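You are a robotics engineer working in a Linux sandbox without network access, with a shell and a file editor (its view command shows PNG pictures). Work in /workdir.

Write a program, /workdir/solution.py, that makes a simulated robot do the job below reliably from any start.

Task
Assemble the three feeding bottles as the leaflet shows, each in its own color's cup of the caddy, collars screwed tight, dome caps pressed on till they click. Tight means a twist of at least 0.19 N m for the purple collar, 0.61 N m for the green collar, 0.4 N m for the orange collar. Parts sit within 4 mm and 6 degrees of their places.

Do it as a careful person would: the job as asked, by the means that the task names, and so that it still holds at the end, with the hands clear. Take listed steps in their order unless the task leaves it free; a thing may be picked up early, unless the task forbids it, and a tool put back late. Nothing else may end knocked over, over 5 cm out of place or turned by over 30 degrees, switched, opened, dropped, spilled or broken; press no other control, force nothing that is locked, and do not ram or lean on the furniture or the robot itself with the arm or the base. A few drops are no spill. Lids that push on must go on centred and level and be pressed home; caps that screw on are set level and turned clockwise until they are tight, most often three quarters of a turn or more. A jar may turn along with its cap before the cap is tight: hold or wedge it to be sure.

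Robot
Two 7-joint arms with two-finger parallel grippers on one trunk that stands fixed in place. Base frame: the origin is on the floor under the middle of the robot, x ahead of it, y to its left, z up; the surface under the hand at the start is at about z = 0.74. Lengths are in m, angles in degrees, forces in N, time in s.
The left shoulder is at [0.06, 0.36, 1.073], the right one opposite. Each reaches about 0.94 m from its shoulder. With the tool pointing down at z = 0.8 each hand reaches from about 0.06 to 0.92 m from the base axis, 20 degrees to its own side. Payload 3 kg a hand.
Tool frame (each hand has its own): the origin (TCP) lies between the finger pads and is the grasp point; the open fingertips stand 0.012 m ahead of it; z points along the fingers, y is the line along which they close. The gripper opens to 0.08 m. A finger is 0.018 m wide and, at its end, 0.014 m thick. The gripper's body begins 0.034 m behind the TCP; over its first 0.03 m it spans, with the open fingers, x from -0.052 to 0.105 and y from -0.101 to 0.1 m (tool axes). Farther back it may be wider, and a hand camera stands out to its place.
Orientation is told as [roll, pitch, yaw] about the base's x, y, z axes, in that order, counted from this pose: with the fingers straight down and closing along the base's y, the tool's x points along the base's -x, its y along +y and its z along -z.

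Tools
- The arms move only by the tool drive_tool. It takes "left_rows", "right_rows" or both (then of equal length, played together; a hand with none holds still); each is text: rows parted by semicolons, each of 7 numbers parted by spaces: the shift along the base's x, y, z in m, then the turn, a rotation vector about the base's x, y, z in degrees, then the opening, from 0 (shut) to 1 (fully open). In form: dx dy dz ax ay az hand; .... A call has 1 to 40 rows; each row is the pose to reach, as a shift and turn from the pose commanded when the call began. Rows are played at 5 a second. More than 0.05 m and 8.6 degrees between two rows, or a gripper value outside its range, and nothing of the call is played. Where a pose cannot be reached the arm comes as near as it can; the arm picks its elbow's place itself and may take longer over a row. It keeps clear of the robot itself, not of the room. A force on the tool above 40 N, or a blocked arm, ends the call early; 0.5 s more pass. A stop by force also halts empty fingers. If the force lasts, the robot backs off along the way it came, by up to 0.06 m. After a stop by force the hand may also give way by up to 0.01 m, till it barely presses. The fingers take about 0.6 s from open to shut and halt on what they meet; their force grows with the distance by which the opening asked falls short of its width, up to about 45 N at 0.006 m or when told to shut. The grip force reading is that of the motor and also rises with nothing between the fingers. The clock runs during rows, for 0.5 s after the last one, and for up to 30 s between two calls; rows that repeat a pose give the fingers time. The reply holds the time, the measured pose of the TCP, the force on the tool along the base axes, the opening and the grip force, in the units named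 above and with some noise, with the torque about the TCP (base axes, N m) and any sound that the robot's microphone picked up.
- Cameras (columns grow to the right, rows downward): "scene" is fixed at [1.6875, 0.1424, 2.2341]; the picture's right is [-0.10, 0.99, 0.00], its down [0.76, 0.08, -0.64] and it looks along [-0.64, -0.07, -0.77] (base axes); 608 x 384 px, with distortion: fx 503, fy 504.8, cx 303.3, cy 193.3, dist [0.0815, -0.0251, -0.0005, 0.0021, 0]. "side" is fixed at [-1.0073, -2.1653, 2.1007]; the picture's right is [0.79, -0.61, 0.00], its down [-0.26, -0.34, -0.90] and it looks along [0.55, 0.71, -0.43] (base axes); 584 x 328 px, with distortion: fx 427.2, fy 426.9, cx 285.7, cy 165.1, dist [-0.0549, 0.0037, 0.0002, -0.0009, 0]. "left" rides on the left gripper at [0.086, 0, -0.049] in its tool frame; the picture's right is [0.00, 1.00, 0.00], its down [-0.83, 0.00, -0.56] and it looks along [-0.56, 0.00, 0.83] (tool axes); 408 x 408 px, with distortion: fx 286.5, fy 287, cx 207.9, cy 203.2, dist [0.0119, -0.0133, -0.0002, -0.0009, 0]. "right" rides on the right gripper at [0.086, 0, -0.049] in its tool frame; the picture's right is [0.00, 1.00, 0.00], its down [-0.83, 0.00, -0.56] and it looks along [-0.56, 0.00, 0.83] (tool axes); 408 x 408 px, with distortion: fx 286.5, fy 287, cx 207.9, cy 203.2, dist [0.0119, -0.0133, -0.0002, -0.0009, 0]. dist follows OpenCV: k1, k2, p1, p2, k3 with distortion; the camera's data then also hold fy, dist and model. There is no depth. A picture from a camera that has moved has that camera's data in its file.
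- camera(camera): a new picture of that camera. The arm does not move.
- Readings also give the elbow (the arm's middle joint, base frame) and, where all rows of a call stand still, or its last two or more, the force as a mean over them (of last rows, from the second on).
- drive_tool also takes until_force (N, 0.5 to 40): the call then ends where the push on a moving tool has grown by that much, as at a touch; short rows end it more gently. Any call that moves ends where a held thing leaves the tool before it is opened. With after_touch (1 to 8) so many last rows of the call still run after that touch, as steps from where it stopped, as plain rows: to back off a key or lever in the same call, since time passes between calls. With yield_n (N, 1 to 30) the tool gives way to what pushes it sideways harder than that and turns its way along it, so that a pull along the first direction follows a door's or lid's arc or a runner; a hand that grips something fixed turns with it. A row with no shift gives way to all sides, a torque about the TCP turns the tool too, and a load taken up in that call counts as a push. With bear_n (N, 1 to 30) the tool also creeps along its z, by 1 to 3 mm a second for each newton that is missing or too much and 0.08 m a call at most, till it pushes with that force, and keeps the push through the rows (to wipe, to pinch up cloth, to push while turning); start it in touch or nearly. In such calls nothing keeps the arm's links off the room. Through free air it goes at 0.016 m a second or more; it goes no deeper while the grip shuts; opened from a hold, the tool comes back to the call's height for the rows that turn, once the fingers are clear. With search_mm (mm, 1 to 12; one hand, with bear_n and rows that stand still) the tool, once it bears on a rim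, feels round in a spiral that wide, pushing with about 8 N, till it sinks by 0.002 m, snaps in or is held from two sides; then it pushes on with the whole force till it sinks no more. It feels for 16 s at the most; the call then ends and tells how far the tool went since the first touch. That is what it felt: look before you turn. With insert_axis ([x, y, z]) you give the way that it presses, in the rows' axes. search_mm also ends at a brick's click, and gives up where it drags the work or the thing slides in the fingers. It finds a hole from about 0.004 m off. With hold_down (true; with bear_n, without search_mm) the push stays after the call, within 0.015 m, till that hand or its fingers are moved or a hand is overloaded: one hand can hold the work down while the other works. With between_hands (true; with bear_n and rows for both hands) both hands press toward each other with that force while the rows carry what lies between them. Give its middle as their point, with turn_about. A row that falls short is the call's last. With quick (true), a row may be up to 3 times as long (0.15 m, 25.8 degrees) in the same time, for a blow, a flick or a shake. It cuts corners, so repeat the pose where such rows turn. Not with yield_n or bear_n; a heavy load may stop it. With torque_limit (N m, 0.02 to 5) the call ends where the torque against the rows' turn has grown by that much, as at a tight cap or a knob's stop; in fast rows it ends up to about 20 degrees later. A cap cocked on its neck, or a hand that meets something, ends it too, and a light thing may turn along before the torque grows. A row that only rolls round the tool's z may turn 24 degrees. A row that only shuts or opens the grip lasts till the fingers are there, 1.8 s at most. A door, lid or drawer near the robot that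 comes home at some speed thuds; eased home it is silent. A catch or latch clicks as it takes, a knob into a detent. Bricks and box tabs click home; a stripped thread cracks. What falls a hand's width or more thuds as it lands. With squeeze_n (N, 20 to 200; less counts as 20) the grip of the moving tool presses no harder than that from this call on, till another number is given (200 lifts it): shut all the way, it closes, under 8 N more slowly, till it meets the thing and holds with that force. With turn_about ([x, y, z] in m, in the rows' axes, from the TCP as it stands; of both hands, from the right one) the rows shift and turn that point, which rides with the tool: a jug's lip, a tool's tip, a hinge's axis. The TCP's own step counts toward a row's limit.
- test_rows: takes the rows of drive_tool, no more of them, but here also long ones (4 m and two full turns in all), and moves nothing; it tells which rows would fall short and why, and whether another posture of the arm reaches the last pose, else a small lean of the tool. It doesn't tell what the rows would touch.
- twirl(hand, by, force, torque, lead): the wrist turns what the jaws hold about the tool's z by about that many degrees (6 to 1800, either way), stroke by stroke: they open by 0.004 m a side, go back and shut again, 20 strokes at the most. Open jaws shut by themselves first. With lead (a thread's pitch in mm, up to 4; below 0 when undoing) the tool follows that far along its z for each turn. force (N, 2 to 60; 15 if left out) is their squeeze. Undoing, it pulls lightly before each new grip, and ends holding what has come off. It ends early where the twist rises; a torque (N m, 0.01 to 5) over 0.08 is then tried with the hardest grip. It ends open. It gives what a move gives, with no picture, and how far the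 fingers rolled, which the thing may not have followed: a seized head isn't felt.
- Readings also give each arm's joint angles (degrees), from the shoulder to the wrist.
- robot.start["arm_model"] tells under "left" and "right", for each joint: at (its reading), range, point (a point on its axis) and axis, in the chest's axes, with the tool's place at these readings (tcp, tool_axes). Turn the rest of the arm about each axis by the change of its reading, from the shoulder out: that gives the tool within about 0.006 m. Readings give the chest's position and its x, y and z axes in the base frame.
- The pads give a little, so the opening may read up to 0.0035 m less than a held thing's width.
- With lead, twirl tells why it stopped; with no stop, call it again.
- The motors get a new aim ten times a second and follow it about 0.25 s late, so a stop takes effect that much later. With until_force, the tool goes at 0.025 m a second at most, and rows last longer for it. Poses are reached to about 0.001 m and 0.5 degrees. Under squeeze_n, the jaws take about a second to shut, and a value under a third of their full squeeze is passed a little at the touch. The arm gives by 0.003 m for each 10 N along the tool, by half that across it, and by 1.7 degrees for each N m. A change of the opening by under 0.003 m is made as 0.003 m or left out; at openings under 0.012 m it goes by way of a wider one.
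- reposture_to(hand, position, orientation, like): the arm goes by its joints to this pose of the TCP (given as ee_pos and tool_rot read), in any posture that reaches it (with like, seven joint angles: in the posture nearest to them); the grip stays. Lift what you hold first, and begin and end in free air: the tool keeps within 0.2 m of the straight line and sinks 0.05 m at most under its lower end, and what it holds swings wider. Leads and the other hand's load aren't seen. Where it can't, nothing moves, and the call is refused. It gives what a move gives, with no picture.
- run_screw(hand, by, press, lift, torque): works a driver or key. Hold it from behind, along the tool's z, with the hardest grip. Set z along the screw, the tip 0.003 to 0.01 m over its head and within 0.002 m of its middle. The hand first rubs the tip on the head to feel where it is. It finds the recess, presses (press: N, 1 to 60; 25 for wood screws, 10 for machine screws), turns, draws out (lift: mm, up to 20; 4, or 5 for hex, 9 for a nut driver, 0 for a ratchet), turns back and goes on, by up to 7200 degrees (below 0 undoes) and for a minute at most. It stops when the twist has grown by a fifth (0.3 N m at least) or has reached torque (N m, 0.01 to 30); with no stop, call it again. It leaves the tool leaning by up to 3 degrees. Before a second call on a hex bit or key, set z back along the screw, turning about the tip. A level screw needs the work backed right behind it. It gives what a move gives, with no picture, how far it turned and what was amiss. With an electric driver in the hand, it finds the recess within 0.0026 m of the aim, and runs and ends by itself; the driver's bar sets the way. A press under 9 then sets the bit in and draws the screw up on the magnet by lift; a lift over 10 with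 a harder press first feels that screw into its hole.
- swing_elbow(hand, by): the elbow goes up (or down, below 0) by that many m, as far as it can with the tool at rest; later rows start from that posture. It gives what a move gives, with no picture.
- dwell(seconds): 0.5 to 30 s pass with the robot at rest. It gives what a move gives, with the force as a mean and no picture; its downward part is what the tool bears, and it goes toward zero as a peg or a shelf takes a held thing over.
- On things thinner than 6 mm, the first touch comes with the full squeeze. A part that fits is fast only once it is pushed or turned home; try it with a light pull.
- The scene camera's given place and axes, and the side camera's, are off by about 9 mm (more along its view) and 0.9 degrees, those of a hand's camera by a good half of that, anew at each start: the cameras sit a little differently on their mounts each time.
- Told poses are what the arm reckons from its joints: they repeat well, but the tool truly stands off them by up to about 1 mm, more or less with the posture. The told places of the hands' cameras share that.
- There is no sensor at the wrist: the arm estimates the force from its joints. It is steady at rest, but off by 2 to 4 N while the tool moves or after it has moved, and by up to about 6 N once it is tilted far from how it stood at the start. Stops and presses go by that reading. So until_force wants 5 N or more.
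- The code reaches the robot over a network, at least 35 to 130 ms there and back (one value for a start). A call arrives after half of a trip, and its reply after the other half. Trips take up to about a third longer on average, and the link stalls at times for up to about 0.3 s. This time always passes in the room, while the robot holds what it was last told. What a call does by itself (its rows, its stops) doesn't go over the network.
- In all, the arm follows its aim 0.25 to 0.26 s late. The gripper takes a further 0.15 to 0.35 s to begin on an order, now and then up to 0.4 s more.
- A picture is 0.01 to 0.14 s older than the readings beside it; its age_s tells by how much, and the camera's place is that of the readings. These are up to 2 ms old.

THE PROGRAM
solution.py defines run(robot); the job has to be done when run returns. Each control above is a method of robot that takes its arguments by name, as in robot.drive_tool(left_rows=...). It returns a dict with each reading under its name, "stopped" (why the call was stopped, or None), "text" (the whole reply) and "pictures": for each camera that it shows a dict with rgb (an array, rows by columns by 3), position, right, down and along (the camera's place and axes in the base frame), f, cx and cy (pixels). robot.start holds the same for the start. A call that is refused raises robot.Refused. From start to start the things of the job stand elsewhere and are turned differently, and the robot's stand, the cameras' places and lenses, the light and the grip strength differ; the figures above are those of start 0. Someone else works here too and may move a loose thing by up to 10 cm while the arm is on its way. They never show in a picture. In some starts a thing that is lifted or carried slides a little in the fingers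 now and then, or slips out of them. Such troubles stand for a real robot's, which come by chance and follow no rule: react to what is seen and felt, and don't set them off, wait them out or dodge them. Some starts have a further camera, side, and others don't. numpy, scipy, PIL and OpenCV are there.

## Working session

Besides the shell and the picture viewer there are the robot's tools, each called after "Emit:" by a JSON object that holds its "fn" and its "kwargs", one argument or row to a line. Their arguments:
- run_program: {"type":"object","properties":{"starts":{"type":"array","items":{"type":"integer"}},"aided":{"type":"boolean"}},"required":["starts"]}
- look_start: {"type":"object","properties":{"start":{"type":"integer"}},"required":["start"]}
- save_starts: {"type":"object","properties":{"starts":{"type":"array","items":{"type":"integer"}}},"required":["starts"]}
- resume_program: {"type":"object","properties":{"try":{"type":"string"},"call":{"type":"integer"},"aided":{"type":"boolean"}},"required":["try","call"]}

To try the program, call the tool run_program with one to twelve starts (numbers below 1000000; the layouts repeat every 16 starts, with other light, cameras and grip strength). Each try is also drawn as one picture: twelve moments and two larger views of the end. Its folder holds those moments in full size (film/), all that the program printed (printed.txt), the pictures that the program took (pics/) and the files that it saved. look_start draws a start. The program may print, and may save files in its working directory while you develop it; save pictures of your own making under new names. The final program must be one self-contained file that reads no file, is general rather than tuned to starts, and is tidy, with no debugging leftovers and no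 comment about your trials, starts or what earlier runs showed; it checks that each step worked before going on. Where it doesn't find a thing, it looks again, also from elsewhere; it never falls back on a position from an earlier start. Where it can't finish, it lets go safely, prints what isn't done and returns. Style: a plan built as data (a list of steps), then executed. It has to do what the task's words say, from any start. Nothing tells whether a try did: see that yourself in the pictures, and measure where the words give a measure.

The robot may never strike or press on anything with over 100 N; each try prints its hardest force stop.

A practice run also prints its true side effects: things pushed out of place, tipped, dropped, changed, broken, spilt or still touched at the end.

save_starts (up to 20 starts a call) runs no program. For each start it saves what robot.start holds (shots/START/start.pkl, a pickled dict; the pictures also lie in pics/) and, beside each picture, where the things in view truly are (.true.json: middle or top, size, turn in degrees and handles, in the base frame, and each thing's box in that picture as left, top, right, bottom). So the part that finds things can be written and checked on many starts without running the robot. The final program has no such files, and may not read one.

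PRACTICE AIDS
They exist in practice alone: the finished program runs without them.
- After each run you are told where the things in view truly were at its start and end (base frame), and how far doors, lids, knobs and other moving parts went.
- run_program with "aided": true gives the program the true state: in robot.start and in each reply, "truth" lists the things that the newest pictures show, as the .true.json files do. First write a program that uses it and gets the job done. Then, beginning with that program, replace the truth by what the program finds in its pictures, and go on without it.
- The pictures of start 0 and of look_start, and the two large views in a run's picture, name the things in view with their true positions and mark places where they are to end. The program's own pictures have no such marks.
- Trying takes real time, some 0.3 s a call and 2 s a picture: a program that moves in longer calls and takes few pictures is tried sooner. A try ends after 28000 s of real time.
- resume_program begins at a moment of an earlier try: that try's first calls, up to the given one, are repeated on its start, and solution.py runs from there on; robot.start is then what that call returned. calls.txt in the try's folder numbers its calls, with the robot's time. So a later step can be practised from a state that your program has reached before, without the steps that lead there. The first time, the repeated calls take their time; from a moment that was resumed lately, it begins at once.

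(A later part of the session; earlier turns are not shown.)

```bash
cd /workdir/dev/src; sed -n 1,520p 60_job.py
```

```text
# ----------------------------------------------------------------------------- the job

TIGHT = {'purple': 0.19, 'green': 0.61, 'orange': 0.40}
TIGHT_MARGIN = 0.35
THREAD_PITCH = 0.0035
THREAD_RISE = 0.0055          # how much higher a collar lies before it is screwed down
COLLAR_GRIP_Z = TABLE + 0.1255
GENTLE, FIRM = 20, 200
SPARE_REACH = 0.004
NUDGES = ((0.0018, 0), (0.0018, 60), (0.0018, -60), (0.0034, 0), (0.0018, 120), (0.0018, -120),
          (0.0018, 180))
SURVEY = ((0.40, 0.33, 1.14, 0.0), (0.62, 0.30, 1.12, -90.0), (0.62, 0.18, 1.12, 80.0))
SECOND_SURVEY = ((0.42, 0.26, 1.12, 75.0), (0.58, 0.22, 1.10, 0.0), (0.76, 0.36, 1.08, -130.0),
                 (0.42, 0.40, 1.12, -90.0))
CLOSE_LOOK_Z = TABLE + 0.15
ASIDE = 0.05                  # how far the hand stands back for a slanting view
PARK = (0.35, 0.50, 1.10, 0.0)
PARK_JOINTS = np.array([-26.0, -43.0, 0.0, 153.0, 0.0, 70.0, -26.0])
STATION = (0.52, 0.05, 1.10, 0.0)


def mirrored(arm, place):
    """A place given for the left arm, as a pose of this arm."""
    x, y, z, yaw = place
    return pose_at((x, arm.sign * y), z, arm.sign * yaw)


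class Job:
    """What is known of the things on the table, and the steps that assemble them."""

    def __init__(self, robot):
        self.robot = robot
        self.mover = Mover(robot)
        self.arms = self.mover.arms
        self.cups, self.loose, self.ground, self.views = None, [], None, []
        self.done = set()         # the steps that hold, as (action, arguments...)
        self.failed = []          # grasps that came to nothing
        self.surprises = []       # points where a view has differed from what was known
        self.strangers = []       # what may stand there, until everything is looked for anew
        self.last_seen = {}       # where a part of each colour was last lost
        self.empty = {colour: [] for colour in COLOURS}     # where one was looked for in vain
        self.stacks = {colour: {} for colour in COLOURS}
        self.missing = [seated(kind, colour, UP).sort for kind in PARTS for colour in COLOURS]

    # ---- what is where

    def cup(self, colour):
        return self.cups[COLOURS.index(colour)]

    def on_caddy(self):
        return self.cups + [thing for stack in self.stacks.values() for thing in stack.values()]

    def things(self, but=()):
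        return [thing for thing in self.on_caddy() + self.loose + self.strangers if thing not in but]

    def lose(self, thing):
        self.loose.remove(thing)
        self.missing.append(thing.sort)
        self.last_seen[thing.colour] = [np.array([*thing.middle[:2], TABLE + 0.03])]

    def stack(self, thing, colour):
        """Count a loose thing as put on."""
        self.loose.remove(thing)
        if thing.kind == 'assembly':
            self.stacks[colour].update((part, seated(part, colour, thing.base)) for part in PARTS[:3])
        else:
            self.stacks[colour][thing.kind] = thing

    def unstack(self, colour):
        """Count the top part as loose again; a collar that is screwed down takes all with it."""
        stack = self.stacks[colour]
        if ('run_down', colour) in self.done:
            thing = Thing('assembly', colour, stack['bottle'].base, stack['bottle'].axis)
            self.done.discard(('tighten', colour))
            stack.clear()
        else:
            _, thing = stack.popitem()
            self.done.discard(('seat', thing.kind, colour))
        self.loose.append(thing)
        return thing

    def gap(self, points, but=(), things=None):
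        """How far each point is from everything but the named things."""
        middle, span = points.mean(axis=0), np.linalg.norm(np.ptp(points, axis=0))
        near = [thing for thing in (self.things(but) if things is None else things)
                if np.linalg.norm(thing.middle - middle) < span + 0.1]
        return np.min([self.ground.distance(points), plate_distance(self.cups, points) + 0.002,
                       *(thing.distance(points) for thing in near)], axis=0)

    def clearance(self, arm, pose, width, but=(), things=None):
        middles, radii = arm_balls(arm, pose, width)
        return float(np.min(self.gap(middles, but, things) - radii))

    def allowed(self, arm, pose):
        """Within the arm's reach, and well away from the other arm at rest."""
        rest = mirrored(self.mover.other(arm), PARK)
        return arm.reaches(pose) and np.linalg.norm((pose - rest)[:2]) > 0.30

    # ---- looking

    def look(self, arm):
        self.carry(arm)
        return View(self.robot.camera(camera=arm.side)['pictures'][arm.side], arm)

    def differences(self, view):
        """Points where the view lacks a known part, or shows one that is not known."""
        things = self.things()
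        for thing in self.loose:
            _, pixels, normals = view.edges(thing, things)
            end_on = thing.shape.sleeve and abs(unit(view.eye - thing.middle) @ thing.axis) > 0.9
            if (not end_on and len(pixels) > 0.5 * max(len(thing.outline(view.eye)[0]), 50)
                    and np.mean(sample(view.tint[thing.colour], pixels - 4.0 * normals)) < 0.1):
                yield thing.middle
        blinding = [thing.colour for thing in self.held(view.arm) if thing.fallen]
        for colour in COLOURS:
            for pixel in spots(view, colour, things) if colour not in blinding else ():
                if self.ground.open_to(view.eye, view.on_level(pixel, TABLE)):
                    yield view.on_level(pixel, TABLE + 0.03)

    def expect_no_change(self, view):
        """Stop if the table near the hand is not as it is known."""
        points = [point for point in self.differences(view)
                  if near_any(point, view.tool[:1], 0.22) and not near_any(point, self.surprises, 0.03)]
        self.surprises += points
        self.strangers += [Thing('bottle', 'green', np.array([*point[:2], TABLE])) for point in points]
        if points:
            raise Setback('something on the table has been moved')

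    def look_round(self, places):
        """Views of the whole table from both hands, which end parked."""
        views = []
        for arm in self.arms:
            self.rise(arm, 1.08)
        for place in places:
            self.mover.move_all({arm: mirrored(arm, place) for arm in self.arms}, hold=1)
            views += [self.look(arm) for arm in self.arms]
        self.mover.move_all({arm: mirrored(arm, PARK) for arm in self.arms})
        for arm in self.arms:
            self.park(arm)
        return views

    def look_about(self, arm, point, z, back=0.0):
        """Views of what is at a point from three sides, with the hand so far back if it can."""
        views = []
        for yaw in arm.azimuth(point) + arm.sign * np.array([-25.0, -130.0, 80.0]):
            pose = arm.drawn_in(pose_at(point - back * heading(yaw), z, yaw))
            if not self.allowed(arm, pose):
                pose = arm.drawn_in(pose_at(point, z, yaw))
            while self.ground.distance(pose[:3]) < 0.115:
                pose[0] -= 0.01
            if not views:
                self.travel(arm, pose)
            self.mover.spin(arm, yaw)
            self.mover.move(arm, pose, hold=1)
            views.append(self.look(arm))
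        return views

    def survey(self):
        """Find the caddy, the parts and the free table."""
        views = []
        for places in (SURVEY, SECOND_SURVEY):
            views += self.look_round(places)
            found = candidates(views, self.missing + [('cup', colour) for colour in COLOURS])
            cups = pick_cups(found)
            parts, missing = pick_parts(found, self.missing, cups or [])
            if cups and not missing:
                break
        if not cups:
            raise Setback('the caddy is not to be seen')
        calibrate(self.arms, views, cups + parts)
        line_up(cups)
        self.cups, self.loose, self.missing, self.views = cups, parts, missing, views
        self.ground = Ground(views, cups, parts)

    def align_cameras(self):
        """Calibrate both cameras with views from as low as the hands may go."""
        views = list(self.views)
        for arm in self.arms:
            def cost(thing):
                pose = pose_at(thing.base, CLOSE_LOOK_Z, 0.0)
                return (abs(arm.slack(pose) - 0.15) - 0.3 * (thing.kind == 'bottle')
                        + (arm.slack(pose) < 0.03 or not self.allowed(arm, pose))
                        + (self.ground.distance(pose[:3]) < 0.13))

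            views += self.look_about(arm, min(self.things(), key=cost).base, CLOSE_LOOK_Z)
        calibrate(self.arms, views, self.things())
        line_up(self.cups)
        for view in views[len(self.views):]:
            self.expect_no_change(view)

    def take_stock(self):
        """Look for everything anew, and closely at each part that is not where it was."""
        views, self.strangers = [], []
        for places in (SURVEY, SECOND_SURVEY):
            views += self.look_round(places)
            caddy = self.find_caddy(views)
            for thing in list(self.loose):
                if not self.still_there(thing, views, GOOD_FIT + 0.1):
                    self.lose(thing)
            for colour, stack in self.stacks.items():
                while (caddy and 0 < len(stack) < len(PARTS)
                       and not self.still_there(stack[PARTS[len(stack) - 1]], views, FAIR_FIT)):
                    self.lose(self.unstack(colour))
            if not all(self.serving(cup.base) for cup in self.cups):
                self.done.discard(('bring_caddy',))
            for colour in COLOURS:
                self.search(views, colour)
            if caddy and not self.missing:
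                return
        if not caddy:
            raise Setback('the caddy is not to be seen')

    def still_there(self, thing, views, least):
        seen = confirm(thing.copy(), views, 0.01, self.things([thing]))
        return seen.score >= least and apart(seen, thing) < 0.006

    def lacks(self, colour):
        return sorted({kind for kind, tint in self.missing if tint == colour})

    def search(self, views, colour):
        """Examine the traces of a colour, and where it was lost, till no part of it is missing."""
        tried, misses = [], 0
        while self.lacks(colour) and misses < 3:
            points = list(itertools.islice(traces(views, colour, self.things(), self.ground), 8))
            points[1:1] = self.last_seen.get(colour, [])
            points = [point for point in points if not near_any(point, tried, 0.04)]
            if not points:
                return
            tried.append(min(points, key=lambda point: near_any(point, self.empty[colour], 0.04)))
            if not self.examine(tried[-1], colour):
                self.empty[colour].append(tried[-1])
                misses += 1

    def examine(self, point, colour):
        """Look closely near a point for a missing part of this colour. True if one is there."""
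        z = max(self.cruise(self.arms[0]), point[2] + 0.135)

        def ease(arm):
            pose = pose_at(point, z, arm.azimuth(point))
            return arm.slack(pose) + self.allowed(arm, arm.drawn_in(pose))

        views = self.look_about(max(self.arms, key=ease), point, z, ASIDE)
        known = self.things()
        points = [trace for trace in traces(views, colour, known, self.ground)
                  if np.linalg.norm(trace - point) < 0.12][:2] + [point]
        found = [seated(kind, colour, cup.base) for cup in self.cups for kind in self.lacks(colour)
                 if layer(kind) == len(self.stacks[cup.colour]) and near_any(point, [cup.middle], 0.08)]
        points += [thing.middle for thing in found]
        for thing in found:
            fit([thing], views, sliding(0.005) + [Freedom(UP, 0.008)], known)
            thing.score *= 1.15
        for starts in (points[:1], points[1:]):
            if starts and not any(thing.score > 0.7 for thing in found):
                found += [how_it_lies(kind, colour, starts, views, known) for kind in self.lacks(colour)]
        best = max(found, key=lambda thing: thing.score)
        if best.score < GOOD_FIT or self.ground.around(best.middle).sum() < 3:
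            return False
        self.missing.remove(best.sort)
        self.loose.append(best)
        return True

    def find_again(self, thing):
        """See how a thing has come to lie."""
        self.lose(thing)
        if not self.examine(thing.middle, thing.colour) or self.loose[-1].sort != thing.sort:
            raise Setback(f'the {thing} has rolled away')
        thing.take_place_of(self.loose.pop())
        self.loose.append(thing)

    def caddy_freedoms(self, span, turn, colour='green'):
        return sliding(span) + [Freedom(UP, turn, self.cup(colour).base)]

    def fit_caddy(self, views, span, turn, colour='green', others=()):
        """Copies of what stands on the caddy, moved as one to where the views show them."""
        copies = [thing.copy() for thing in self.on_caddy()]
        shown = [thing for thing in copies if thing.kind in ('cup', 'bottle')]
        fit(shown, views, self.caddy_freedoms(span, turn, colour), [*copies, *others],
            riders=copies)
        return copies

    def find_caddy(self, views):
        """The cups, after looking for the caddy near where it was; None if it isn't seen."""
        best = self.fit_caddy(views, 0.006, 3.0, others=self.loose)
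        if best[0].score < GOOD_FIT:
            homes = [thing.copy() for thing in self.on_caddy()]
            for view, cup in itertools.product(views, homes[:3]):
                level = TABLE + (0.045 if self.stacks[cup.colour] else 0.025)
                for pixel in spots(view, cup.colour):
                    way = (view.on_level(pixel, level) - cup.base) * [1, 1, 0]
                    if np.linalg.norm(way) < 0.15:
                        for thing, home in zip(self.on_caddy(), homes):
                            thing.base = home.base + way
                        trial = self.fit_caddy(views, 0.025, 25.0, cup.colour)
                        best = max(best, trial, key=lambda copies: copies[0].score)
            if best[0].score < GOOD_FIT:
                best = homes
                best[0].score = 0.0
        for thing, copy in zip(self.on_caddy(), best):
            thing.take_place_of(copy)
        return self.cups if best[0].score >= GOOD_FIT else None

    def sight(self, view, thing, span):
        """Update a thing's place from a view; False if it isn't there."""
        seen = thing.copy()
        if fit([seen], [view], sliding(span), self.things([thing])) < FAIR_FIT:
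            return False
        thing.take_place_of(seen)
        return True

    # ---- moving

    def carry(self, arm):
        """Bring the place of what the arm holds up to date."""
        for thing, base, axis in arm.load:
            thing.base, thing.axis = arm.pos + arm.axes @ base, arm.axes @ axis
            thing.pinch = arm.axes[:, 1] if len(arm.load) == 1 else None

    def hold(self, arm, things):
        if not arm.load:
            arm.origin = arm.pose
        arm.load = [(thing, (thing.base - arm.pos) @ arm.axes, thing.axis @ arm.axes)
                    for thing in things]

    def held(self, arm):
        self.carry(arm)
        return [thing for thing, _, _ in arm.load]

    def cruise(self, arm, pitch=0.0):
        """The lowest height at which hand and load pass over everything, on to this pitch."""
        tops = [thing.bounds[1] for thing in self.things(self.held(arm))]
        hang = max(max(0.02, hand_depth(turn), *(-as_carried(load, turn).bounds[0] for load in arm.load))
                   for turn in np.linspace(arm.pose[4], pitch, 5))
        return max(tops + [TABLE + 0.106]) + hang + 0.022

    def rise(self, arm, z):
        """Go straight up, and toward the shoulder only where the arm's length demands it."""
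        goal = pose_at(arm.pos, z, *arm.pose[3:])
        if goal[2] > arm.pos[2] + 0.002:
            upright = arm.pose.copy()
            while upright[2] < z and arm.slack(raised(upright, 0.005)) > -0.003:
                upright[2] += 0.005
            if arm.pos[2] + 0.004 < upright[2] < z:
                self.mover.move(arm, upright)
            self.mover.move(arm, arm.drawn_in(goal) if upright[2] < z else goal)

    def park(self, arm):
        """Bring the arm to its rest; by its joints if the straight way fails it high up."""
        rest = mirrored(arm, PARK)
        if np.linalg.norm(arm.pos - rest[:3]) > 0.01:
            try:
                self.rise(arm, self.cruise(arm) + 0.03)
                self.mover.raise_elbow(arm)
                self.cross(arm, rest)
            except Setback:
                if arm.pos[2] < self.cruise(arm) - 0.03:
                    raise
        self.mover.reposture(arm, rest, PARK_JOINTS * [arm.sign, 1, 1, 1, 1, 1, arm.sign])

    def cross(self, arm, goal):
        """Go straight to a goal high up, or round the leaflet if that is in the way."""
        arm.rebase()
        if any(self.clearance(arm, pose, JAW_SPAN, things=[]) < 0.0
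               for pose in arm.line(goal, 0.02, 10.0)):
            corner = max(arm.aim, goal, key=lambda pose: pose[0]).copy()
            ys = np.linspace(arm.aim[1], goal[1], 30)
            corner[0] = min(corner[0], np.min(np.interp(ys, self.ground.ys, self.ground.foot)) - 0.04)
            self.mover.cross(arm, corner)
        self.mover.cross(arm, goal)

    def travel(self, arm, goal):
        """Park the other arm, then go up, across and down to the goal."""
        self.park(self.mover.other(arm))
        height = self.cruise(arm, goal[4])
        self.rise(arm, height)
        self.mover.raise_elbow(arm)
        above = arm.drawn_in(pose_at(goal, max(height, goal[2]), *goal[3:]))
        self.cross(arm, above)
        if np.linalg.norm((above - goal)[:3]) > 0.001:
            self.mover.move(arm, goal, hold=1)

    def lower(self, arm, goal, force=6.0):
        """Go down to the goal, or till the hand feels something. True if it did."""
        arm.rebase()
        stop = self.mover.push(arm, goal, until_force=force)
        if stop and 'force on the tool' not in stop:
            raise Setback(stop)
        return bool(stop)

    def come_over(self, arm, pose):
        self.travel(arm, arm.drawn_in(pose_at(pose, self.cruise(arm, pose[4]), *pose[3:])))

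    def descend(self, arm, goal):
        """Go down between the things, so gently that the hand stops at what it meets."""
        if self.lower(arm, goal, force=10.0):
            raise Setback('the hand has met something')

    # ---- choosing how to take hold

    def grip_pose(self, thing, yaw, pitch):
        pose = pose_at(thing.at(thing.shape.grip), thing.at(thing.shape.grip)[2], yaw, pitch)
        return raised(pose, 0.005 * abs(math.sin(math.radians(pitch))))

    def width(self, thing, pose):
        """The width of the thing between the fingers at this pose."""
        if abs(thing.axis @ tool_axes(*pose[3:])[:, 1]) > 0.8:
            return thing.shape.height
        return thing.shape.width_at(thing.split(pose[:3])[1])

    def opening(self, thing, pose):
        least = 2 * thing.shape.radius + 0.010 if thing.fallen else 0.0
        return float(np.clip(self.width(thing, pose) + 0.016, least, JAW_SPAN))

    def failures(self, pose):
        """How often a grasp much like this one has come to nothing."""
        return sum(np.all(np.abs(pose - other) < [0.02, 0.02, 0.02, 25.0, 6.0]) for other in self.failed)

    def good_yaws(self, arm, pose_for, width, target, but, things=None):
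        """Costs and poses for the yaws that will do, first the roomy, clear-sighted and near."""
        options = []
        for yaw in arm.azimuth(target.base) + arm.sign * np.arange(-220.0, 151.0, 10.0):
            pose = pose_for(yaw)
            if not self.allowed(arm, pose):
                continue
            room = self.clearance(arm, pose, width, but, things)
            if room < 0.003:
                continue
            eye = pose[:3] + 0.04 * UP + tool_axes(*pose[3:]) @ CAMERA
            line = eye + np.outer(np.linspace(0.0, 0.75, 10), target.middle - eye)
            view = np.min(self.gap(line, but, things))
            cost = (3.0 * max(0.0, 1 - room / 0.015) + max(0.0, 1 - view / 0.025)
                    + abs(yaw - arm.azimuth(pose)) / 200.0 + 2.0 * self.failures(pose))
            options.append((cost, pose))
        return sorted(options, key=lambda option: option[0])

    def grasp(self, arm, thing, pitches=(0.0,), things=None):
        """The cost and pose of this arm's best grasp of an upright thing, or None."""
        width = thing.shape.width_at(thing.shape.grip) + 0.016
        options = [(cost + abs(pitch) / 12.0, pose) for pitch in pitches
                   for cost, pose in self.good_yaws(arm, lambda yaw: self.grip_pose(thing, yaw, pitch),
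                                                    width, thing, [thing], things)]
        return min(options, key=lambda option: option[0], default=None)

    def any_grasp(self, thing, things=None):
        """The arm and the pose for taking a thing, with the tool leaning if need be, or None."""
        if thing.fallen:
            return self.turning_grasp(thing, things)
        for pitches in ((0.0,), (-12.0, 12.0, -22.0, 22.0), (-28.0, 30.0, 38.0, 46.0, 54.0)):
            options = [(option[0] - arm.slack(option[1]), arm, option[1]) for arm in self.arms
                       if (option := self.grasp(arm, thing, pitches, things))]
            if options:
                return min(options, key=lambda option: option[0])[1:]
        return None

    def turning_grasp(self, thing, things, excess=math.inf):
        """The arm and the pose from which a fallen thing can be put down most upright, or None.

        Its cost may exceed that of the best grip on an empty table by the excess at most.
        """
        grips = turning_grips(thing.kind, round(thing.lean), round(thing.base[2], 3))
        way, best, bound = bearing(thing.axis), None, grips[0][0] + excess if grips else 0.0
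        for (cost, grip), arm in itertools.product(grips, self.arms):
            if cost > bound:
                break
            point = thing.base + grip[0] * heading(way) + grip[1] * heading(way + 90.0)
            easy = np.mean(arm.yaws(point))
            pose = pose_at(point, grip[2], nearest_turn(way + grip[3], easy), grip[4])
            if self.allowed(arm, pose):
                room = self.clearance(arm, pose, self.opening(thing, pose), [thing], things)
                cost += (15.0 * max(0.0, 1 - room / 0.01) + 30.0 * self.failures(pose)
                         + abs(pose[3] - easy) / 20.0)
                if room > 0.002 and cost < bound:
                    best, bound = (arm, pose), cost
        return best

    def serving(self, point, spare=-math.inf):
        """The arms that can work upright over a cup at this point, the nearer first."""
        poses = [pose_at(point, TABLE + z, 0.0) for z in (0.105, 0.16)]
        arms = [arm for arm in self.arms
                if all(self.allowed(arm, pose) and arm.slack(pose) >= spare for pose in poses)]
        return sorted(arms, key=lambda arm: -arm.slack(poses[0]))

    # ---- taking and putting down

    def take(self, arm, thing, pose, squeeze=GENTLE):
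        """Go to a thing, look at it from high and from low, and shut the fingers on it."""
        if arm.load:
            raise Setback(f'the {arm.side} hand is not free')
        arm.opening = self.opening(thing, pose) / JAW_SPAN
        planned, plan, over = thing.base, pose, thing.bounds[1] + 0.03 - pose[2]
        self.failed.append(plan)
        self.come_over(arm, pose)
        for span in (0.012, 0.006):
            view = self.look(arm)
            seen = self.sight(view, thing, span)
            self.expect_no_change(view)
            if np.linalg.norm(thing.base - planned) > 0.008 or not (seen or span > 0.01):
                raise Setback(f'the {thing} is not where it was')
            pose = plan + [*(thing.base - planned), 0.0, 0.0]
            if span > 0.01:
                self.descend(arm, raised(pose, over))
            self.mover.settle(arm, raised(pose, over))
        if self.lower(arm, pose) and arm.pos[2] > pose[2] + 0.003:
            raise Setback(f'the fingers met something on their way to the {thing}')
        self.shut(arm, thing, squeeze)
        skew = thing.axis @ arm.axes[:, 1]
        if thing.fallen and abs(skew) < 0.8:
            height = thing.split(arm.pos)[1]
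            point, thing.axis = thing.at(height), unit(thing.axis - skew * arm.axes[:, 1])
            thing.base = point - height * thing.axis
        self.hold(arm, [thing])
        self.failed.pop()

    def shut(self, arm, thing, squeeze):
        width = self.width(thing, arm.pose) * (1.0 - thing.shape.give)
        self.mover.jaws(arm, 0.0, squeeze_n=squeeze)
        if abs(arm.width - width) > (0.016 if thing.fallen else 0.0045):
            raise Setback(f'the fingers do not hold the {thing}')

    def let_go(self, arm):
```

```bash
cd /workdir/dev/src; sed -n 521,1002p 60_job.py; cat 70_plan.py
```

```text
        for thing in self.held(arm):
            thing.pinch = None
        arm.load = []
        self.mover.release(arm, arm.width + 0.016)

    def see_held(self, arm, view):
        """Measure how the load sits in the fingers: as taken or lower, unless it plainly isn't."""
        held, (ahead, across, along) = self.held(arm), arm.axes.T
        slid, swung = [thing.copy() for thing in held], [thing.copy() for thing in held]
        others = self.things(held)
        for span, turn in ((0.009, 12.0), (0.003, 3.0)):
            shifts = [Freedom(across, 0.003), Freedom(along, span)]
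            swing = [Freedom(across, turn, arm.pos)]
            fit(slid, [view], shifts + swing * (len(held) > 1), slid + others)
            fit(swung, [view], shifts + swing + [Freedom(ahead, span)], swung + others)
        best = swung if swung[0].score > slid[0].score + 0.15 else slid
        if best[0].score >= FAIR_FIT:
            for thing, copy in zip(held, best):
                thing.take_place_of(copy)
            self.hold(arm, held)

    def upright_pose(self, arm, base, yaw):
        """The pose at which the load stands upright with its base at this point."""
        pitch = upright_pitch(arm.load[0])
        return np.array([*(base - tool_axes(yaw, pitch) @ arm.load[0][1]), yaw, pitch])

    def free_spot(self, arm, takers):
        """The pose at which the arm best sets its load down, to be taken up well again."""
        thing, (left, pitch, height) = arm.load[0][0], best_release(arm.load[0])
        carried = as_carried(arm.load[0], pitch)
        others = self.finished_pile() + self.things([thing, *self.on_caddy()])
        points, depth = self.ground.inland()
        room = np.min([plate_distance(self.cups, points) - 0.04]
                      + [np.linalg.norm((points - other.middle)[:, :2], axis=1)
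                         - (0.08 if other.shape.sleeve else 0.03) for other in others], axis=0)
        costs = (np.linalg.norm(points - thing.middle, axis=1) + 1.5 * np.maximum(0.18 - depth, 0.0)
                 + 8.0 * np.maximum((0.12 if thing.fallen else 0.075) - room, 0.0))
        for point in points[np.argsort(costs)]:
            upright = Thing(*thing.sort, point)

            def pose_for(yaw):
                shift = Rotation.from_euler('z', yaw, degrees=True).apply(carried.middle)
                return pose_at(point - shift, TABLE + height, yaw, pitch)

            if left > 45.0 or any(taker.slack(pose_at(point, TABLE, 0.0)) > 0.02 + 0.13 * thing.fallen
                                  and self.grasp(taker, upright, things=others) for taker in takers):
                for _, pose in self.good_yaws(arm, pose_for, arm.width + 0.016, upright, [], others):
                    axis = heading(pose[3] + bearing(carried.axis))
                    lying = Thing(*thing.sort, point + thing.shape.radius * UP - thing.shape.middle * axis, axis)
                    if left <= 45.0 or self.turning_grasp(lying, others, 15.0):
                        return pose
        raise Setback(f'there is no free place for the {thing}')

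    def set_down(self, arm, takers):
        """Put the load on a free part of the table, as upright as the hand allows."""
        thing = self.held(arm)[0]
        self.rise(arm, self.cruise(arm))
        self.see_held(arm, self.look(arm))
        pose = self.free_spot(arm, takers)
        self.come_over(arm, pose)
        self.expect_no_change(self.look(arm))
        self.descend(arm, raised(pose, 0.014))
        spare = pose[2] - TABLE - hand_depth(pose[4]) - 0.001
        self.lower(arm, raised(pose, -np.clip(spare, 0.0, 0.008)))
        self.let_go(arm)
        if thing.lean < 45.0:
            thing.base, thing.axis = np.array([*thing.base[:2], TABLE]), UP
        self.rise(arm, self.cruise(arm))

    def shift(self, thing, takers):
        """Move a thing to a free place; else a neighbour that is in the way; else shove it."""
        hemmed_in = not self.any_grasp(thing) and self.any_grasp(thing, self.on_caddy())
        for other in sorted(self.loose if hemmed_in else [thing], key=lambda other: apart(other, thing)):
            if apart(other, thing) < 0.15 and (grasp := self.any_grasp(other)):
                fallen = other.fallen
                self.take(grasp[0], other, grasp[1])
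                self.set_down(grasp[0], takers if other is thing else self.arms)
                if fallen:
                    self.find_again(other)
                return
        self.shove(thing)

    def shove_start(self, thing, way, far):
        """The arm and the pose from which shut fingers can push a thing this way, or None."""
        options = []
        heights = (0.05, 0.025, 0.075, 0.098) if thing.shape.sleeve else (thing.shape.middle,)
        for height, up, side, pitch in itertools.product(
                heights, (0.0, 0.012, 0.022), (0, 90, 180, 270), (0.0, -20.0, 20.0)):
            point = thing.at(height)
            z = max(point[2] + up, TABLE + hand_depth(pitch) + 0.005)
            pose, hand = pose_at(point, z, way + side, pitch), hand_points(0.0) @ tool_axes(way + side, pitch).T
            while np.min(thing.distance(pose[:3] + hand)) < 0.003:
                pose[:3] -= 0.004 * heading(way)
            for arm in self.arms if z < thing.bounds[1] - 0.002 else ():
                start = pose_at(pose, z, nearest_turn(pose[3], np.mean(arm.yaws(point))), pitch)
                path = [start + [*(share * far * heading(way)), 0.0, 0.0] for share in (0.0, 0.5, 1.0)]
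                if all(self.allowed(arm, at) and self.clearance(arm, at, 0.0, [thing]) > 0.003 for at in path):
                    options.append((abs(height - heights[0]) + up + abs(pitch) / 1000
                                    + 0.05 * self.failures(start), arm, start))
        return min(options, key=lambda option: option[0])[1:] if options else None

    def shove(self, thing):
        """Push a thing that no grasp can take to where one can."""
        spine = thing.base + np.outer(np.linspace(0.2, 0.8, 4) * thing.shape.height, thing.axis)
        room = min(thing.shape.radius, np.min(self.gap(spine, [thing]))) - 0.004
        ways = bearing(thing.axis) + np.arange(0.0, 360.0, 30.0)
        for far, way in itertools.product((0.04, 0.08, 0.13), ways):
            moved = Thing(thing.kind, thing.colour, thing.base + 0.8 * far * heading(way), thing.axis)
            swept = np.vstack([spine + share * far * heading(way) for share in np.linspace(0.1, 1.1, 8)])
            if (np.min(self.gap(swept, [thing])) > room and self.ground.holds(swept).all()
                    and self.any_grasp(moved, self.things([thing]))
                    and (option := self.shove_start(thing, way, far))):
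                break
        else:
            raise Setback(f'the {thing} cannot be reached')
        arm, start = option
        arm.opening = 0.0
        self.failed.append(start)
        self.come_over(arm, start)
        self.expect_no_change(self.look(arm))
        self.descend(arm, start)
        self.mover.push(arm, start + [*(far * heading(way)), 0.0, 0.0], until_force=15.0)
        self.mover.move(arm, arm.pose - [*(0.006 * heading(way)), 0.0, 0.0])
        self.rise(arm, self.cruise(arm))
        arm.opening, thing.base = 1.0, moved.base
        self.find_again(thing)

    def fetch(self, kind, colour):
        """Take a part with an arm that can work over its cup, by way of the table if need be."""
        cup = self.cup(colour)
        takers = self.serving(cup.base)
        for _ in range(7):
            parts = [thing for thing in self.loose if thing.sort == seated(kind, colour, UP).sort]
            if not takers or not parts:
                raise Setback(f'the {cup} is out of reach' if parts else f'no {kind} is in sight')
            options = [(option[0] + 3.0 * apart(thing, cup) - arm.slack(option[1]),
                        option[1], arm, thing)
                       for arm, thing in itertools.product(takers, parts)
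                       if not thing.fallen and (option := self.grasp(arm, thing))]
            if options:
                _, pose, arm, thing = min(options, key=lambda option: option[0])
                self.take(arm, thing, pose)
                return arm, thing
            self.shift(next((thing for thing in parts if self.any_grasp(thing)), parts[0]), takers)
        raise Setback(f'the {kind} cannot be taken upright')

    # ---- putting a part on the caddy

    def aim_point(self, view, kind, colour, held):
        """Where the axis of the cup, or of what stands in it, is seen."""
        if kind == 'bottle':
            copies = self.fit_caddy([view], 0.008, 4.0, colour, self.loose + held)
            if copies[0].score < 0.35:
                raise Setback('the caddy is not where it was')
            for thing, copy in zip(self.on_caddy(), copies):
                thing.take_place_of(copy)
            return self.cup(colour).base
        below = {'nipple': ['bottle'], 'collar': ['bottle', 'nipple'], 'dome': ['collar']}[kind]
        marks = [self.stacks[colour][name] for name in below]
        if not all([self.sight(view, mark, 0.006) for mark in marks]):
            raise Setback(f'the {colour} bottle is not as it was left')
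        return np.mean([mark.base for mark in marks], axis=0)

    def yaw_over(self, arm, pose_for, width, pile, held=()):
        """The best yaw for working on top of a cup and what is piled in it."""
        options = self.good_yaws(arm, pose_for, width, pile[-1], [*pile, *held])
        if not options:
            raise Setback(f'there is no room for the hand over the {pile[0]}')
        return options[0][1][3]

    def put_on(self, arm, colour):
        """Line the load up over its place and lower it till it touches."""
        held, cup = self.held(arm), self.cup(colour)
        kind = PARTS[layer(held[0].kind)]
        pile = [cup, *(thing for thing in self.stacks[colour].values() if thing not in held)]
        top = max(thing.bounds[1] for thing in pile)
        rest = TABLE + KINDS[kind].seat + {'collar': THREAD_RISE, 'dome': 0.007}.get(kind, 0.0)
        first_touch = {'bottle': top, 'nipple': top, 'collar': rest + 0.009}.get(kind, rest)

        def pose_for(point, z, yaw):
            return self.upright_pose(arm, np.array([*point[:2], z]), yaw)

        yaw = self.yaw_over(arm, lambda yaw: pose_for(cup.base, rest, yaw), arm.width + 0.016, pile, held)
        hover = top + 0.03
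        home = rest + {'bottle': 0.006, 'collar': 0.01}.get(kind, 0.003)
        self.travel(arm, arm.drawn_in(pose_for(pile[-1].base, hover, yaw)))
        for _ in range(3):
            view = self.look(arm)
            self.see_held(arm, view)
            point = self.aim_point(view, kind, colour, held)
            self.mover.move(arm, pose_for(point, top + 0.006, yaw), step=0.02)
            self.mover.settle(arm, pose_for(point, first_touch + 0.006, yaw))
            if self.feel_in(arm, pose_for(point, rest - 0.01, yaw), home):
                return
            self.mover.move(arm, arm.drawn_in(pose_for(point, hover, yaw)), step=0.02, hold=1)
        raise Setback(f'the {held[0]} does not go into its place')

    def feel_in(self, arm, goal, home):
        """Lower the load till its base is below home, trying beside the goal where it hangs."""
        self.lower(arm, goal)
        way = bearing(arm.pos - goal[:3])
        for far, turn in NUDGES:
            if self.held(arm)[0].base[2] < home:
                break
            beside = goal + [*(far * heading(way + turn)), 0.0, 0.0]
            self.mover.move(arm, pose_at(beside, arm.pos[2] + 0.004, *goal[3:]), hold=3)
            self.lower(arm, beside)
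        return self.held(arm)[0].base[2] < home

    def sits(self, thing, colour, views, above):
        """Whether the views show a part level, centred and low enough over its cup."""
        seat, others = TABLE + thing.shape.seat + above, self.things([thing])
        level = Thing(*thing.sort, np.array([*thing.base[:2], seat]))
        fit([level], views, sliding(0.005), others)
        free = level.copy()
        if not thing.shape.sleeve:
            fit([free], views, sliding(0.006) + [Freedom(UP, 0.009)], others)
        right = (free.score > FAIR_FIT + 0.1 and abs(free.base[2] - seat) < 0.0035
                 and apart(level, self.cup(colour)) < 0.007)
        if right:
            thing.take_place_of(level)
        return right

    def inspect(self, thing, colour, above):
        """Whether a part sits right, as views from three sides show it."""
        arm = self.nearest_arm(colour)
        views = self.look_about(arm, self.cup(colour).base, self.cruise(arm), ASIDE)
        self.find_caddy(views)
        return self.sits(thing, colour, views, above)

    def check_seat(self, arm, thing, colour, above=0.0):
        """Look at a part that the hand has let go, and more closely if that leaves a doubt."""
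        self.rise(arm, thing.bounds[1] + (0.06 if thing.shape.sleeve else 0.035))
        if not (self.sits(thing, colour, [self.look(arm)], above) or self.inspect(thing, colour, above)):
            raise Setback(f'the {thing} does not sit right')

    def clear_cup(self, kind, colour, above=0.0):
        """Move away what has fallen onto the caddy. Returns the part due if it sits right."""
        due, there = seated(kind, colour, self.cup(colour).base), None
        column = self.cup(colour).base + np.outer(np.linspace(0.03, 0.16, 14), UP)
        for thing in list(self.loose):
            if thing.sort == due.sort and not thing.fallen and apart(thing, due) < 0.01:
                there = thing
            elif thing.bounds[0] > TABLE + 0.007 or np.min(thing.distance(column)) < 0.035:
                self.shift(thing, self.arms)
        return there if there and self.inspect(there, colour, above) else None

    def seat(self, kind, colour):
        """Put a part in its place over a cup, unless it is there already."""
        above = THREAD_RISE if kind == 'collar' else 0.0
        thing = self.clear_cup(kind, colour, above)
        if thing is None:
            arm, thing = self.fetch(kind, colour)
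            self.put_on(arm, colour)
            self.let_go(arm)
            self.check_seat(arm, thing, colour, above)
        self.stack(thing, colour)

    def cap(self, colour):
        """Put the dome on, unless it lies there already, and press it till it clicks."""
        if 'dome' not in self.stacks[colour]:
            there, clicks = self.clear_cup('dome', colour), self.mover.clicks
            arm, dome = self.fetch('dome', colour)
            if not there:
                self.put_on(arm, colour)
            self.mover.jaws(arm, 0.0, squeeze_n=FIRM)
            if self.mover.clicks == clicks:
                self.press(arm, 38.0 if there else 30.0)
            self.ease_off(arm)
            self.let_go(arm)
            if self.mover.clicks == clicks:
                raise Setback(f'the {dome} has not clicked')
            self.stack(dome, colour)
        self.check_seat(self.nearest_arm(colour), self.stacks[colour]['dome'], colour)

    def press(self, arm, force):
        """Press down step by step till the force is there, or till something clicks."""
        start, idle, clicks = arm.pos[2], arm.force[2], self.mover.clicks
        for _ in range(18):
            stop = self.mover.push(arm, raised(arm.aim, -0.0025), hold=1)
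            if (stop or self.mover.clicks > clicks or arm.force[2] - idle > force
                    or arm.pos[2] < start - 0.014):
                break

    def ease_off(self, arm):
        """Take the pressure off without lifting."""
        self.mover.push(arm, pose_at(arm.aim, arm.pos[2], *arm.aim[3:]), step=0.01, hold=1)

    # ---- screwing

    def nearest_arm(self, colour):
        cup = self.cup(colour)
        arms = self.serving(cup.base)
        if not arms:
            raise Setback(f'the {colour} cup is out of reach')
        return min(arms, key=lambda arm: np.linalg.norm((arm.pos - cup.base)[:2]))

    def grip_collar(self, arm, colour, yaw):
        """Look at the collar from where the hand is, turn to the yaw and take it firmly."""
        collar = self.stacks[colour]['collar']
        arm.opening = (2 * collar.shape.radius + 0.014) / JAW_SPAN
        above = pose_at(collar.base, TABLE + 0.178, arm.pose[3])
        if np.linalg.norm((arm.pos - above[:3])[:2]) > 0.01:
            self.travel(arm, pose_at(above, above[2], yaw))
        else:
            self.mover.move(arm, above, step=0.02)
            self.mover.spin(arm, yaw)
        if not self.sight(self.look(arm), collar, 0.006):
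            raise Setback(f'the {collar} is not where it was')
        self.mover.move(arm, pose_at(collar.base, COLLAR_GRIP_Z + 0.02, yaw), step=0.02)
        self.mover.settle(arm, pose_at(collar.base, COLLAR_GRIP_Z + 0.001, yaw))
        self.shut(arm, collar, FIRM)

    def run_down(self, colour):
        """Screw the collar on, pressing so that the bottle stays put, till it sinks no more."""
        arm, collar = self.nearest_arm(colour), self.stacks[colour]['collar']
        low, high = arm.yaws(collar.base)
        low, high, sunk = low + 15.0, high - 15.0, 0.0
        lead = THREAD_PITCH * (high - low) / 360.0
        for _ in range(6):
            self.grip_collar(arm, colour, high)
            self.press(arm, 10.0)
            before = arm.pos[2]
            stop = self.mover.push(arm, pose_at(arm.aim, arm.aim[2] - lead / 2, low), turn=15.0, hold=1)
            sank = before - arm.pos[2]
            self.ease_off(arm)
            self.let_go(arm)
            if stop:
                raise Setback(stop)
            sunk += sank
            collar.base = collar.base - sank * UP
            if sank < 0.6 * lead and sunk > 0.6 * THREAD_RISE:
                break
        self.check_seat(arm, collar, colour)

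    def tighten(self, colour):
        """Lift the bottle by its collar, hold it with the other hand, twist, and put it back."""
        if not self.stacks[colour]:
            self.seat('assembly', colour)
        arm, stack = self.nearest_arm(colour), self.stacks[colour]
        holder, body = self.mover.other(arm), list(stack.values())
        yaw = self.yaw_over(arm, lambda yaw: pose_at(stack['collar'].base, COLLAR_GRIP_Z, yaw),
                            0.07, [self.cup(colour), *body])
        self.grip_collar(arm, colour, yaw)
        for thing in body:
            thing.base = np.array([*stack['collar'].base[:2], thing.base[2]])
        self.hold(arm, body)
        self.mover.move(arm, raised(arm.pose, 0.04), step=0.01)
        self.travel(arm, mirrored(arm, STATION))
        self.see_held(arm, self.look(arm))
        bottle, way = stack['bottle'], arm.sign * 75.0
        grip = np.array([*(bottle.at(0.04) - 0.003 * heading(way)), way, -90.0])
        back = np.array([*heading(way), 0.0, 0.0])
        path = [raised(grip - 0.15 * back, 0.05) + [0, 0, 0, 0, 45.0], grip - 0.10 * back]
        holder.opening = 1.0
        for pose in path:
            self.mover.move(holder, pose)
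        try:
            self.mover.move(holder, grip, step=0.02, hold=1)
            self.shut(holder, bottle, FIRM)
            twist = self.twist(arm, holder, TIGHT[colour] + TIGHT_MARGIN)
        finally:
            self.mover.release(holder, JAW_SPAN)
            for pose in [*path[::-1], mirrored(holder, PARK)]:
                self.mover.move(holder, pose)
        self.put_back(arm, colour)
        if twist < TIGHT[colour] + TIGHT_MARGIN:
            raise Setback(f'the {colour} collar is not tight')

    def put_back(self, arm, colour):
        stack = self.stacks[colour]
        self.put_on(arm, colour)
        self.let_go(arm)
        for thing in stack.values():
            thing.base, thing.axis = np.array([*thing.base[:2], TABLE + thing.shape.seat]), UP
        self.check_seat(arm, stack['collar'], colour)

    def twist(self, arm, holder, goal):
        """Turn the collar in small steps till both arms feel the twist. Returns the most felt."""
        def felt():
            return (arm.torque[2] - holder.torque[2]) / 2

        self.mover.push(arm, arm.aim, hold=3)
        idle, twist, most = felt(), 0.0, 0.0
        while most < goal and arm.aim[3] > arm.yaws(arm.pos)[0] + 10.0:
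            turn = np.clip((goal + 0.1 - twist) / 0.25, 1.0, 4.0)
            if self.mover.push(arm, arm.aim - [0, 0, 0, turn, 0], hold=3):
                break
            twist = felt() - idle
            most = max(most, twist)
        self.mover.push(arm, arm.aim + [0, 0, 0, max(twist, 0.0) / 0.3, 0], hold=1)
        return most

    # ---- making room, and getting out of trouble

    def finished_pile(self, colours=COLOURS):
        """The caddy as it will stand once these bottles are assembled."""
        return self.cups + [seated(kind, colour, self.cup(colour).base)
                            for colour in colours for kind in PARTS]

    def make_room(self, colour):
        """Move aside the small parts that the hand could not take once this bottle is assembled."""
        pile = self.finished_pile(COLOURS[:COLOURS.index(colour) + 1])
        small = [thing for thing in self.loose if not thing.shape.sleeve]
        for thing in small:
            later = pile + [other for other in small if other is not thing]
            if not self.any_grasp(thing, later) and self.any_grasp(thing):
                self.shift(thing, self.arms)

    def still_holds(self, arm):
        for _ in range(2 if arm.load else 0):
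            self.mover.jaws(arm, 0.0)
        return arm.holds()

    def free_hand(self, arm):
        """Put down what the arm still holds, if need be where it was taken, and park the arm."""
        if len(arm.load) > 1:
            self.hold(arm, [self.unstack(self.held(arm)[0].colour)])
        held = self.held(arm)
        for _ in range(2):
            if self.still_holds(arm):
                with contextlib.suppress(Setback):
                    self.set_down(arm, self.arms)
        if self.still_holds(arm):
            self.come_over(arm, arm.origin)
            self.lower(arm, arm.origin)
        if arm.load or arm.opening == 0.0:
            self.let_go(arm)
        for thing in held:
            self.lose(thing)
        arm.opening = max(arm.opening, 0.6)
        self.park(arm)

    def recover(self):
        """After a setback: empty both hands and look for everything anew."""
        for arm in sorted(self.arms, key=lambda arm: len(arm.load)):
            self.free_hand(arm)
        self.take_stock()

    # ---- the caddy

    def bring_caddy(self):
        """Slide the caddy nearer, by as little as will do, if a cup is out of reach."""
        if all(self.serving(cup.base, SPARE_REACH) for cup in self.cups):
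            return
        middle, options = self.cups[1].base, []
        along = bearing(self.cups[2].base - self.cups[0].base)
        for far, way, turn in itertools.product(
                (0.02, 0.035, 0.045, 0.07, 0.10, 0.14), range(120, 241, 10), range(-24, 25, 4)):
            row = [Thing('cup', cup.colour, middle + far * heading(way)
                         + (k - 1) * CUP_PITCH * heading(along + turn))
                   for k, cup in enumerate(self.cups)]
            slack = min(max(arm.slack(pose_at(cup.base, TABLE + 0.16, 0.0)) for arm in self.arms)
                        for cup in row)
            if slack > SPARE_REACH + 0.005:
                blocking = [thing for thing in self.loose
                            if plate_distance(row, thing.base) < thing.shape.radius + 0.006]
                cost = (far > 0.05) + 0.1 * len(blocking) + far + abs(turn) / 500 - 6.0 * min(slack, 0.02)
                options.append((cost, row, turn, blocking))
        if not options:
            raise Setback('the caddy cannot be brought within reach')
        _, row, turn, blocking = min(options, key=lambda option: option[0])
        for thing in blocking:
            self.shift(thing, self.arms)
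        for k in (1, 0, 2):
            arm, pose = self.any_grasp(self.cups[k]) or (None, None)
            if arm and arm.reaches(pose + [*(row[k].base - self.cups[k].base), turn, 0.0]):
                break
        else:
            raise Setback('the caddy cannot be reached')
        self.take(arm, self.cups[k], pose, FIRM)
        arm.load = []
        shift = row[k].base - self.cups[k].base
        self.mover.move(arm, arm.pose + [*shift, turn, 0.0], step=0.005, turn=2.0)
        self.let_go(arm)
        self.cups = row
        self.rise(arm, TABLE + 0.2)
        if not self.find_caddy([self.look(arm)]):
            raise Setback('the caddy is not where it should be')
        if not all(self.serving(cup.base, SPARE_REACH) for cup in self.cups):
            raise Setback('the caddy has not come near enough')


# ---------------------------------------------------------------------------- the plan

ATTEMPTS = 8


@dataclass(frozen=True)
class Step:
    aim: str                  # what is true once the step is done
    call: tuple               # the method of Job that does it, and its arguments
    colour: str = None        # the bottle whose later steps build on it


def build_plan():
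    """The steps in the order of the leaflet."""
    def seat(kind, colour):
        return Step(f'{kind} on the {colour} cup', ('seat', kind, colour), colour)

    plan = [Step('cameras aligned', ('align_cameras',)), Step('caddy within reach', ('bring_caddy',))]
    for colour in COLOURS:
        plan += [Step(f'room round the {colour} cup', ('make_room', colour)), seat('bottle', colour)]
    plan += [seat('nipple', colour) for colour in COLOURS]
    for colour in COLOURS:
        plan += [seat('collar', colour),
                 Step(f'{colour} collar screwed down', ('run_down', colour), colour),
                 Step(f'{colour} collar tight', ('tighten', colour), colour)]
    plan += [Step(f'{colour} dome clicked on', ('cap', colour), colour) for colour in COLOURS]
    return plan


def next_step(plan, done, tries):
    """The first step that does not hold, leaving out what builds on a step given up."""
    stuck = set()
    for step in plan:
        if step.call not in done and not (step.colour and step.colour in stuck):
            if tries[step] < ATTEMPTS:
                return step
            stuck.add(step.colour)
    return None


def attempt(job, aim, action, *arguments):
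    """Run one action of the job. True if it worked."""
    try:
        getattr(job, action)(*arguments)
    except (Setback, job.robot.Refused, ValueError) as trouble:
        print(f'{aim}: {trouble}')
        return False
    return True


def run(robot):
    job, plan, tries = Job(robot), build_plan(), Counter()
    if not any(attempt(job, 'looking round', 'survey') for _ in range(2)):
        print('Not done: everything.')
        return
    while step := next_step(plan, job.done, tries):
        tries[step] += 1
        if attempt(job, step.aim, *step.call):
            job.done.add(step.call)
        else:
            any(attempt(job, 'recovering', 'recover') for _ in range(2))
    for arm in job.arms:
        attempt(job, 'clearing the hands', 'free_hand', arm)
    undone = [step.aim for step in plan if step.call not in job.done]
    print('Not done: ' + '; '.join(undone) if undone else 'Done.')
```

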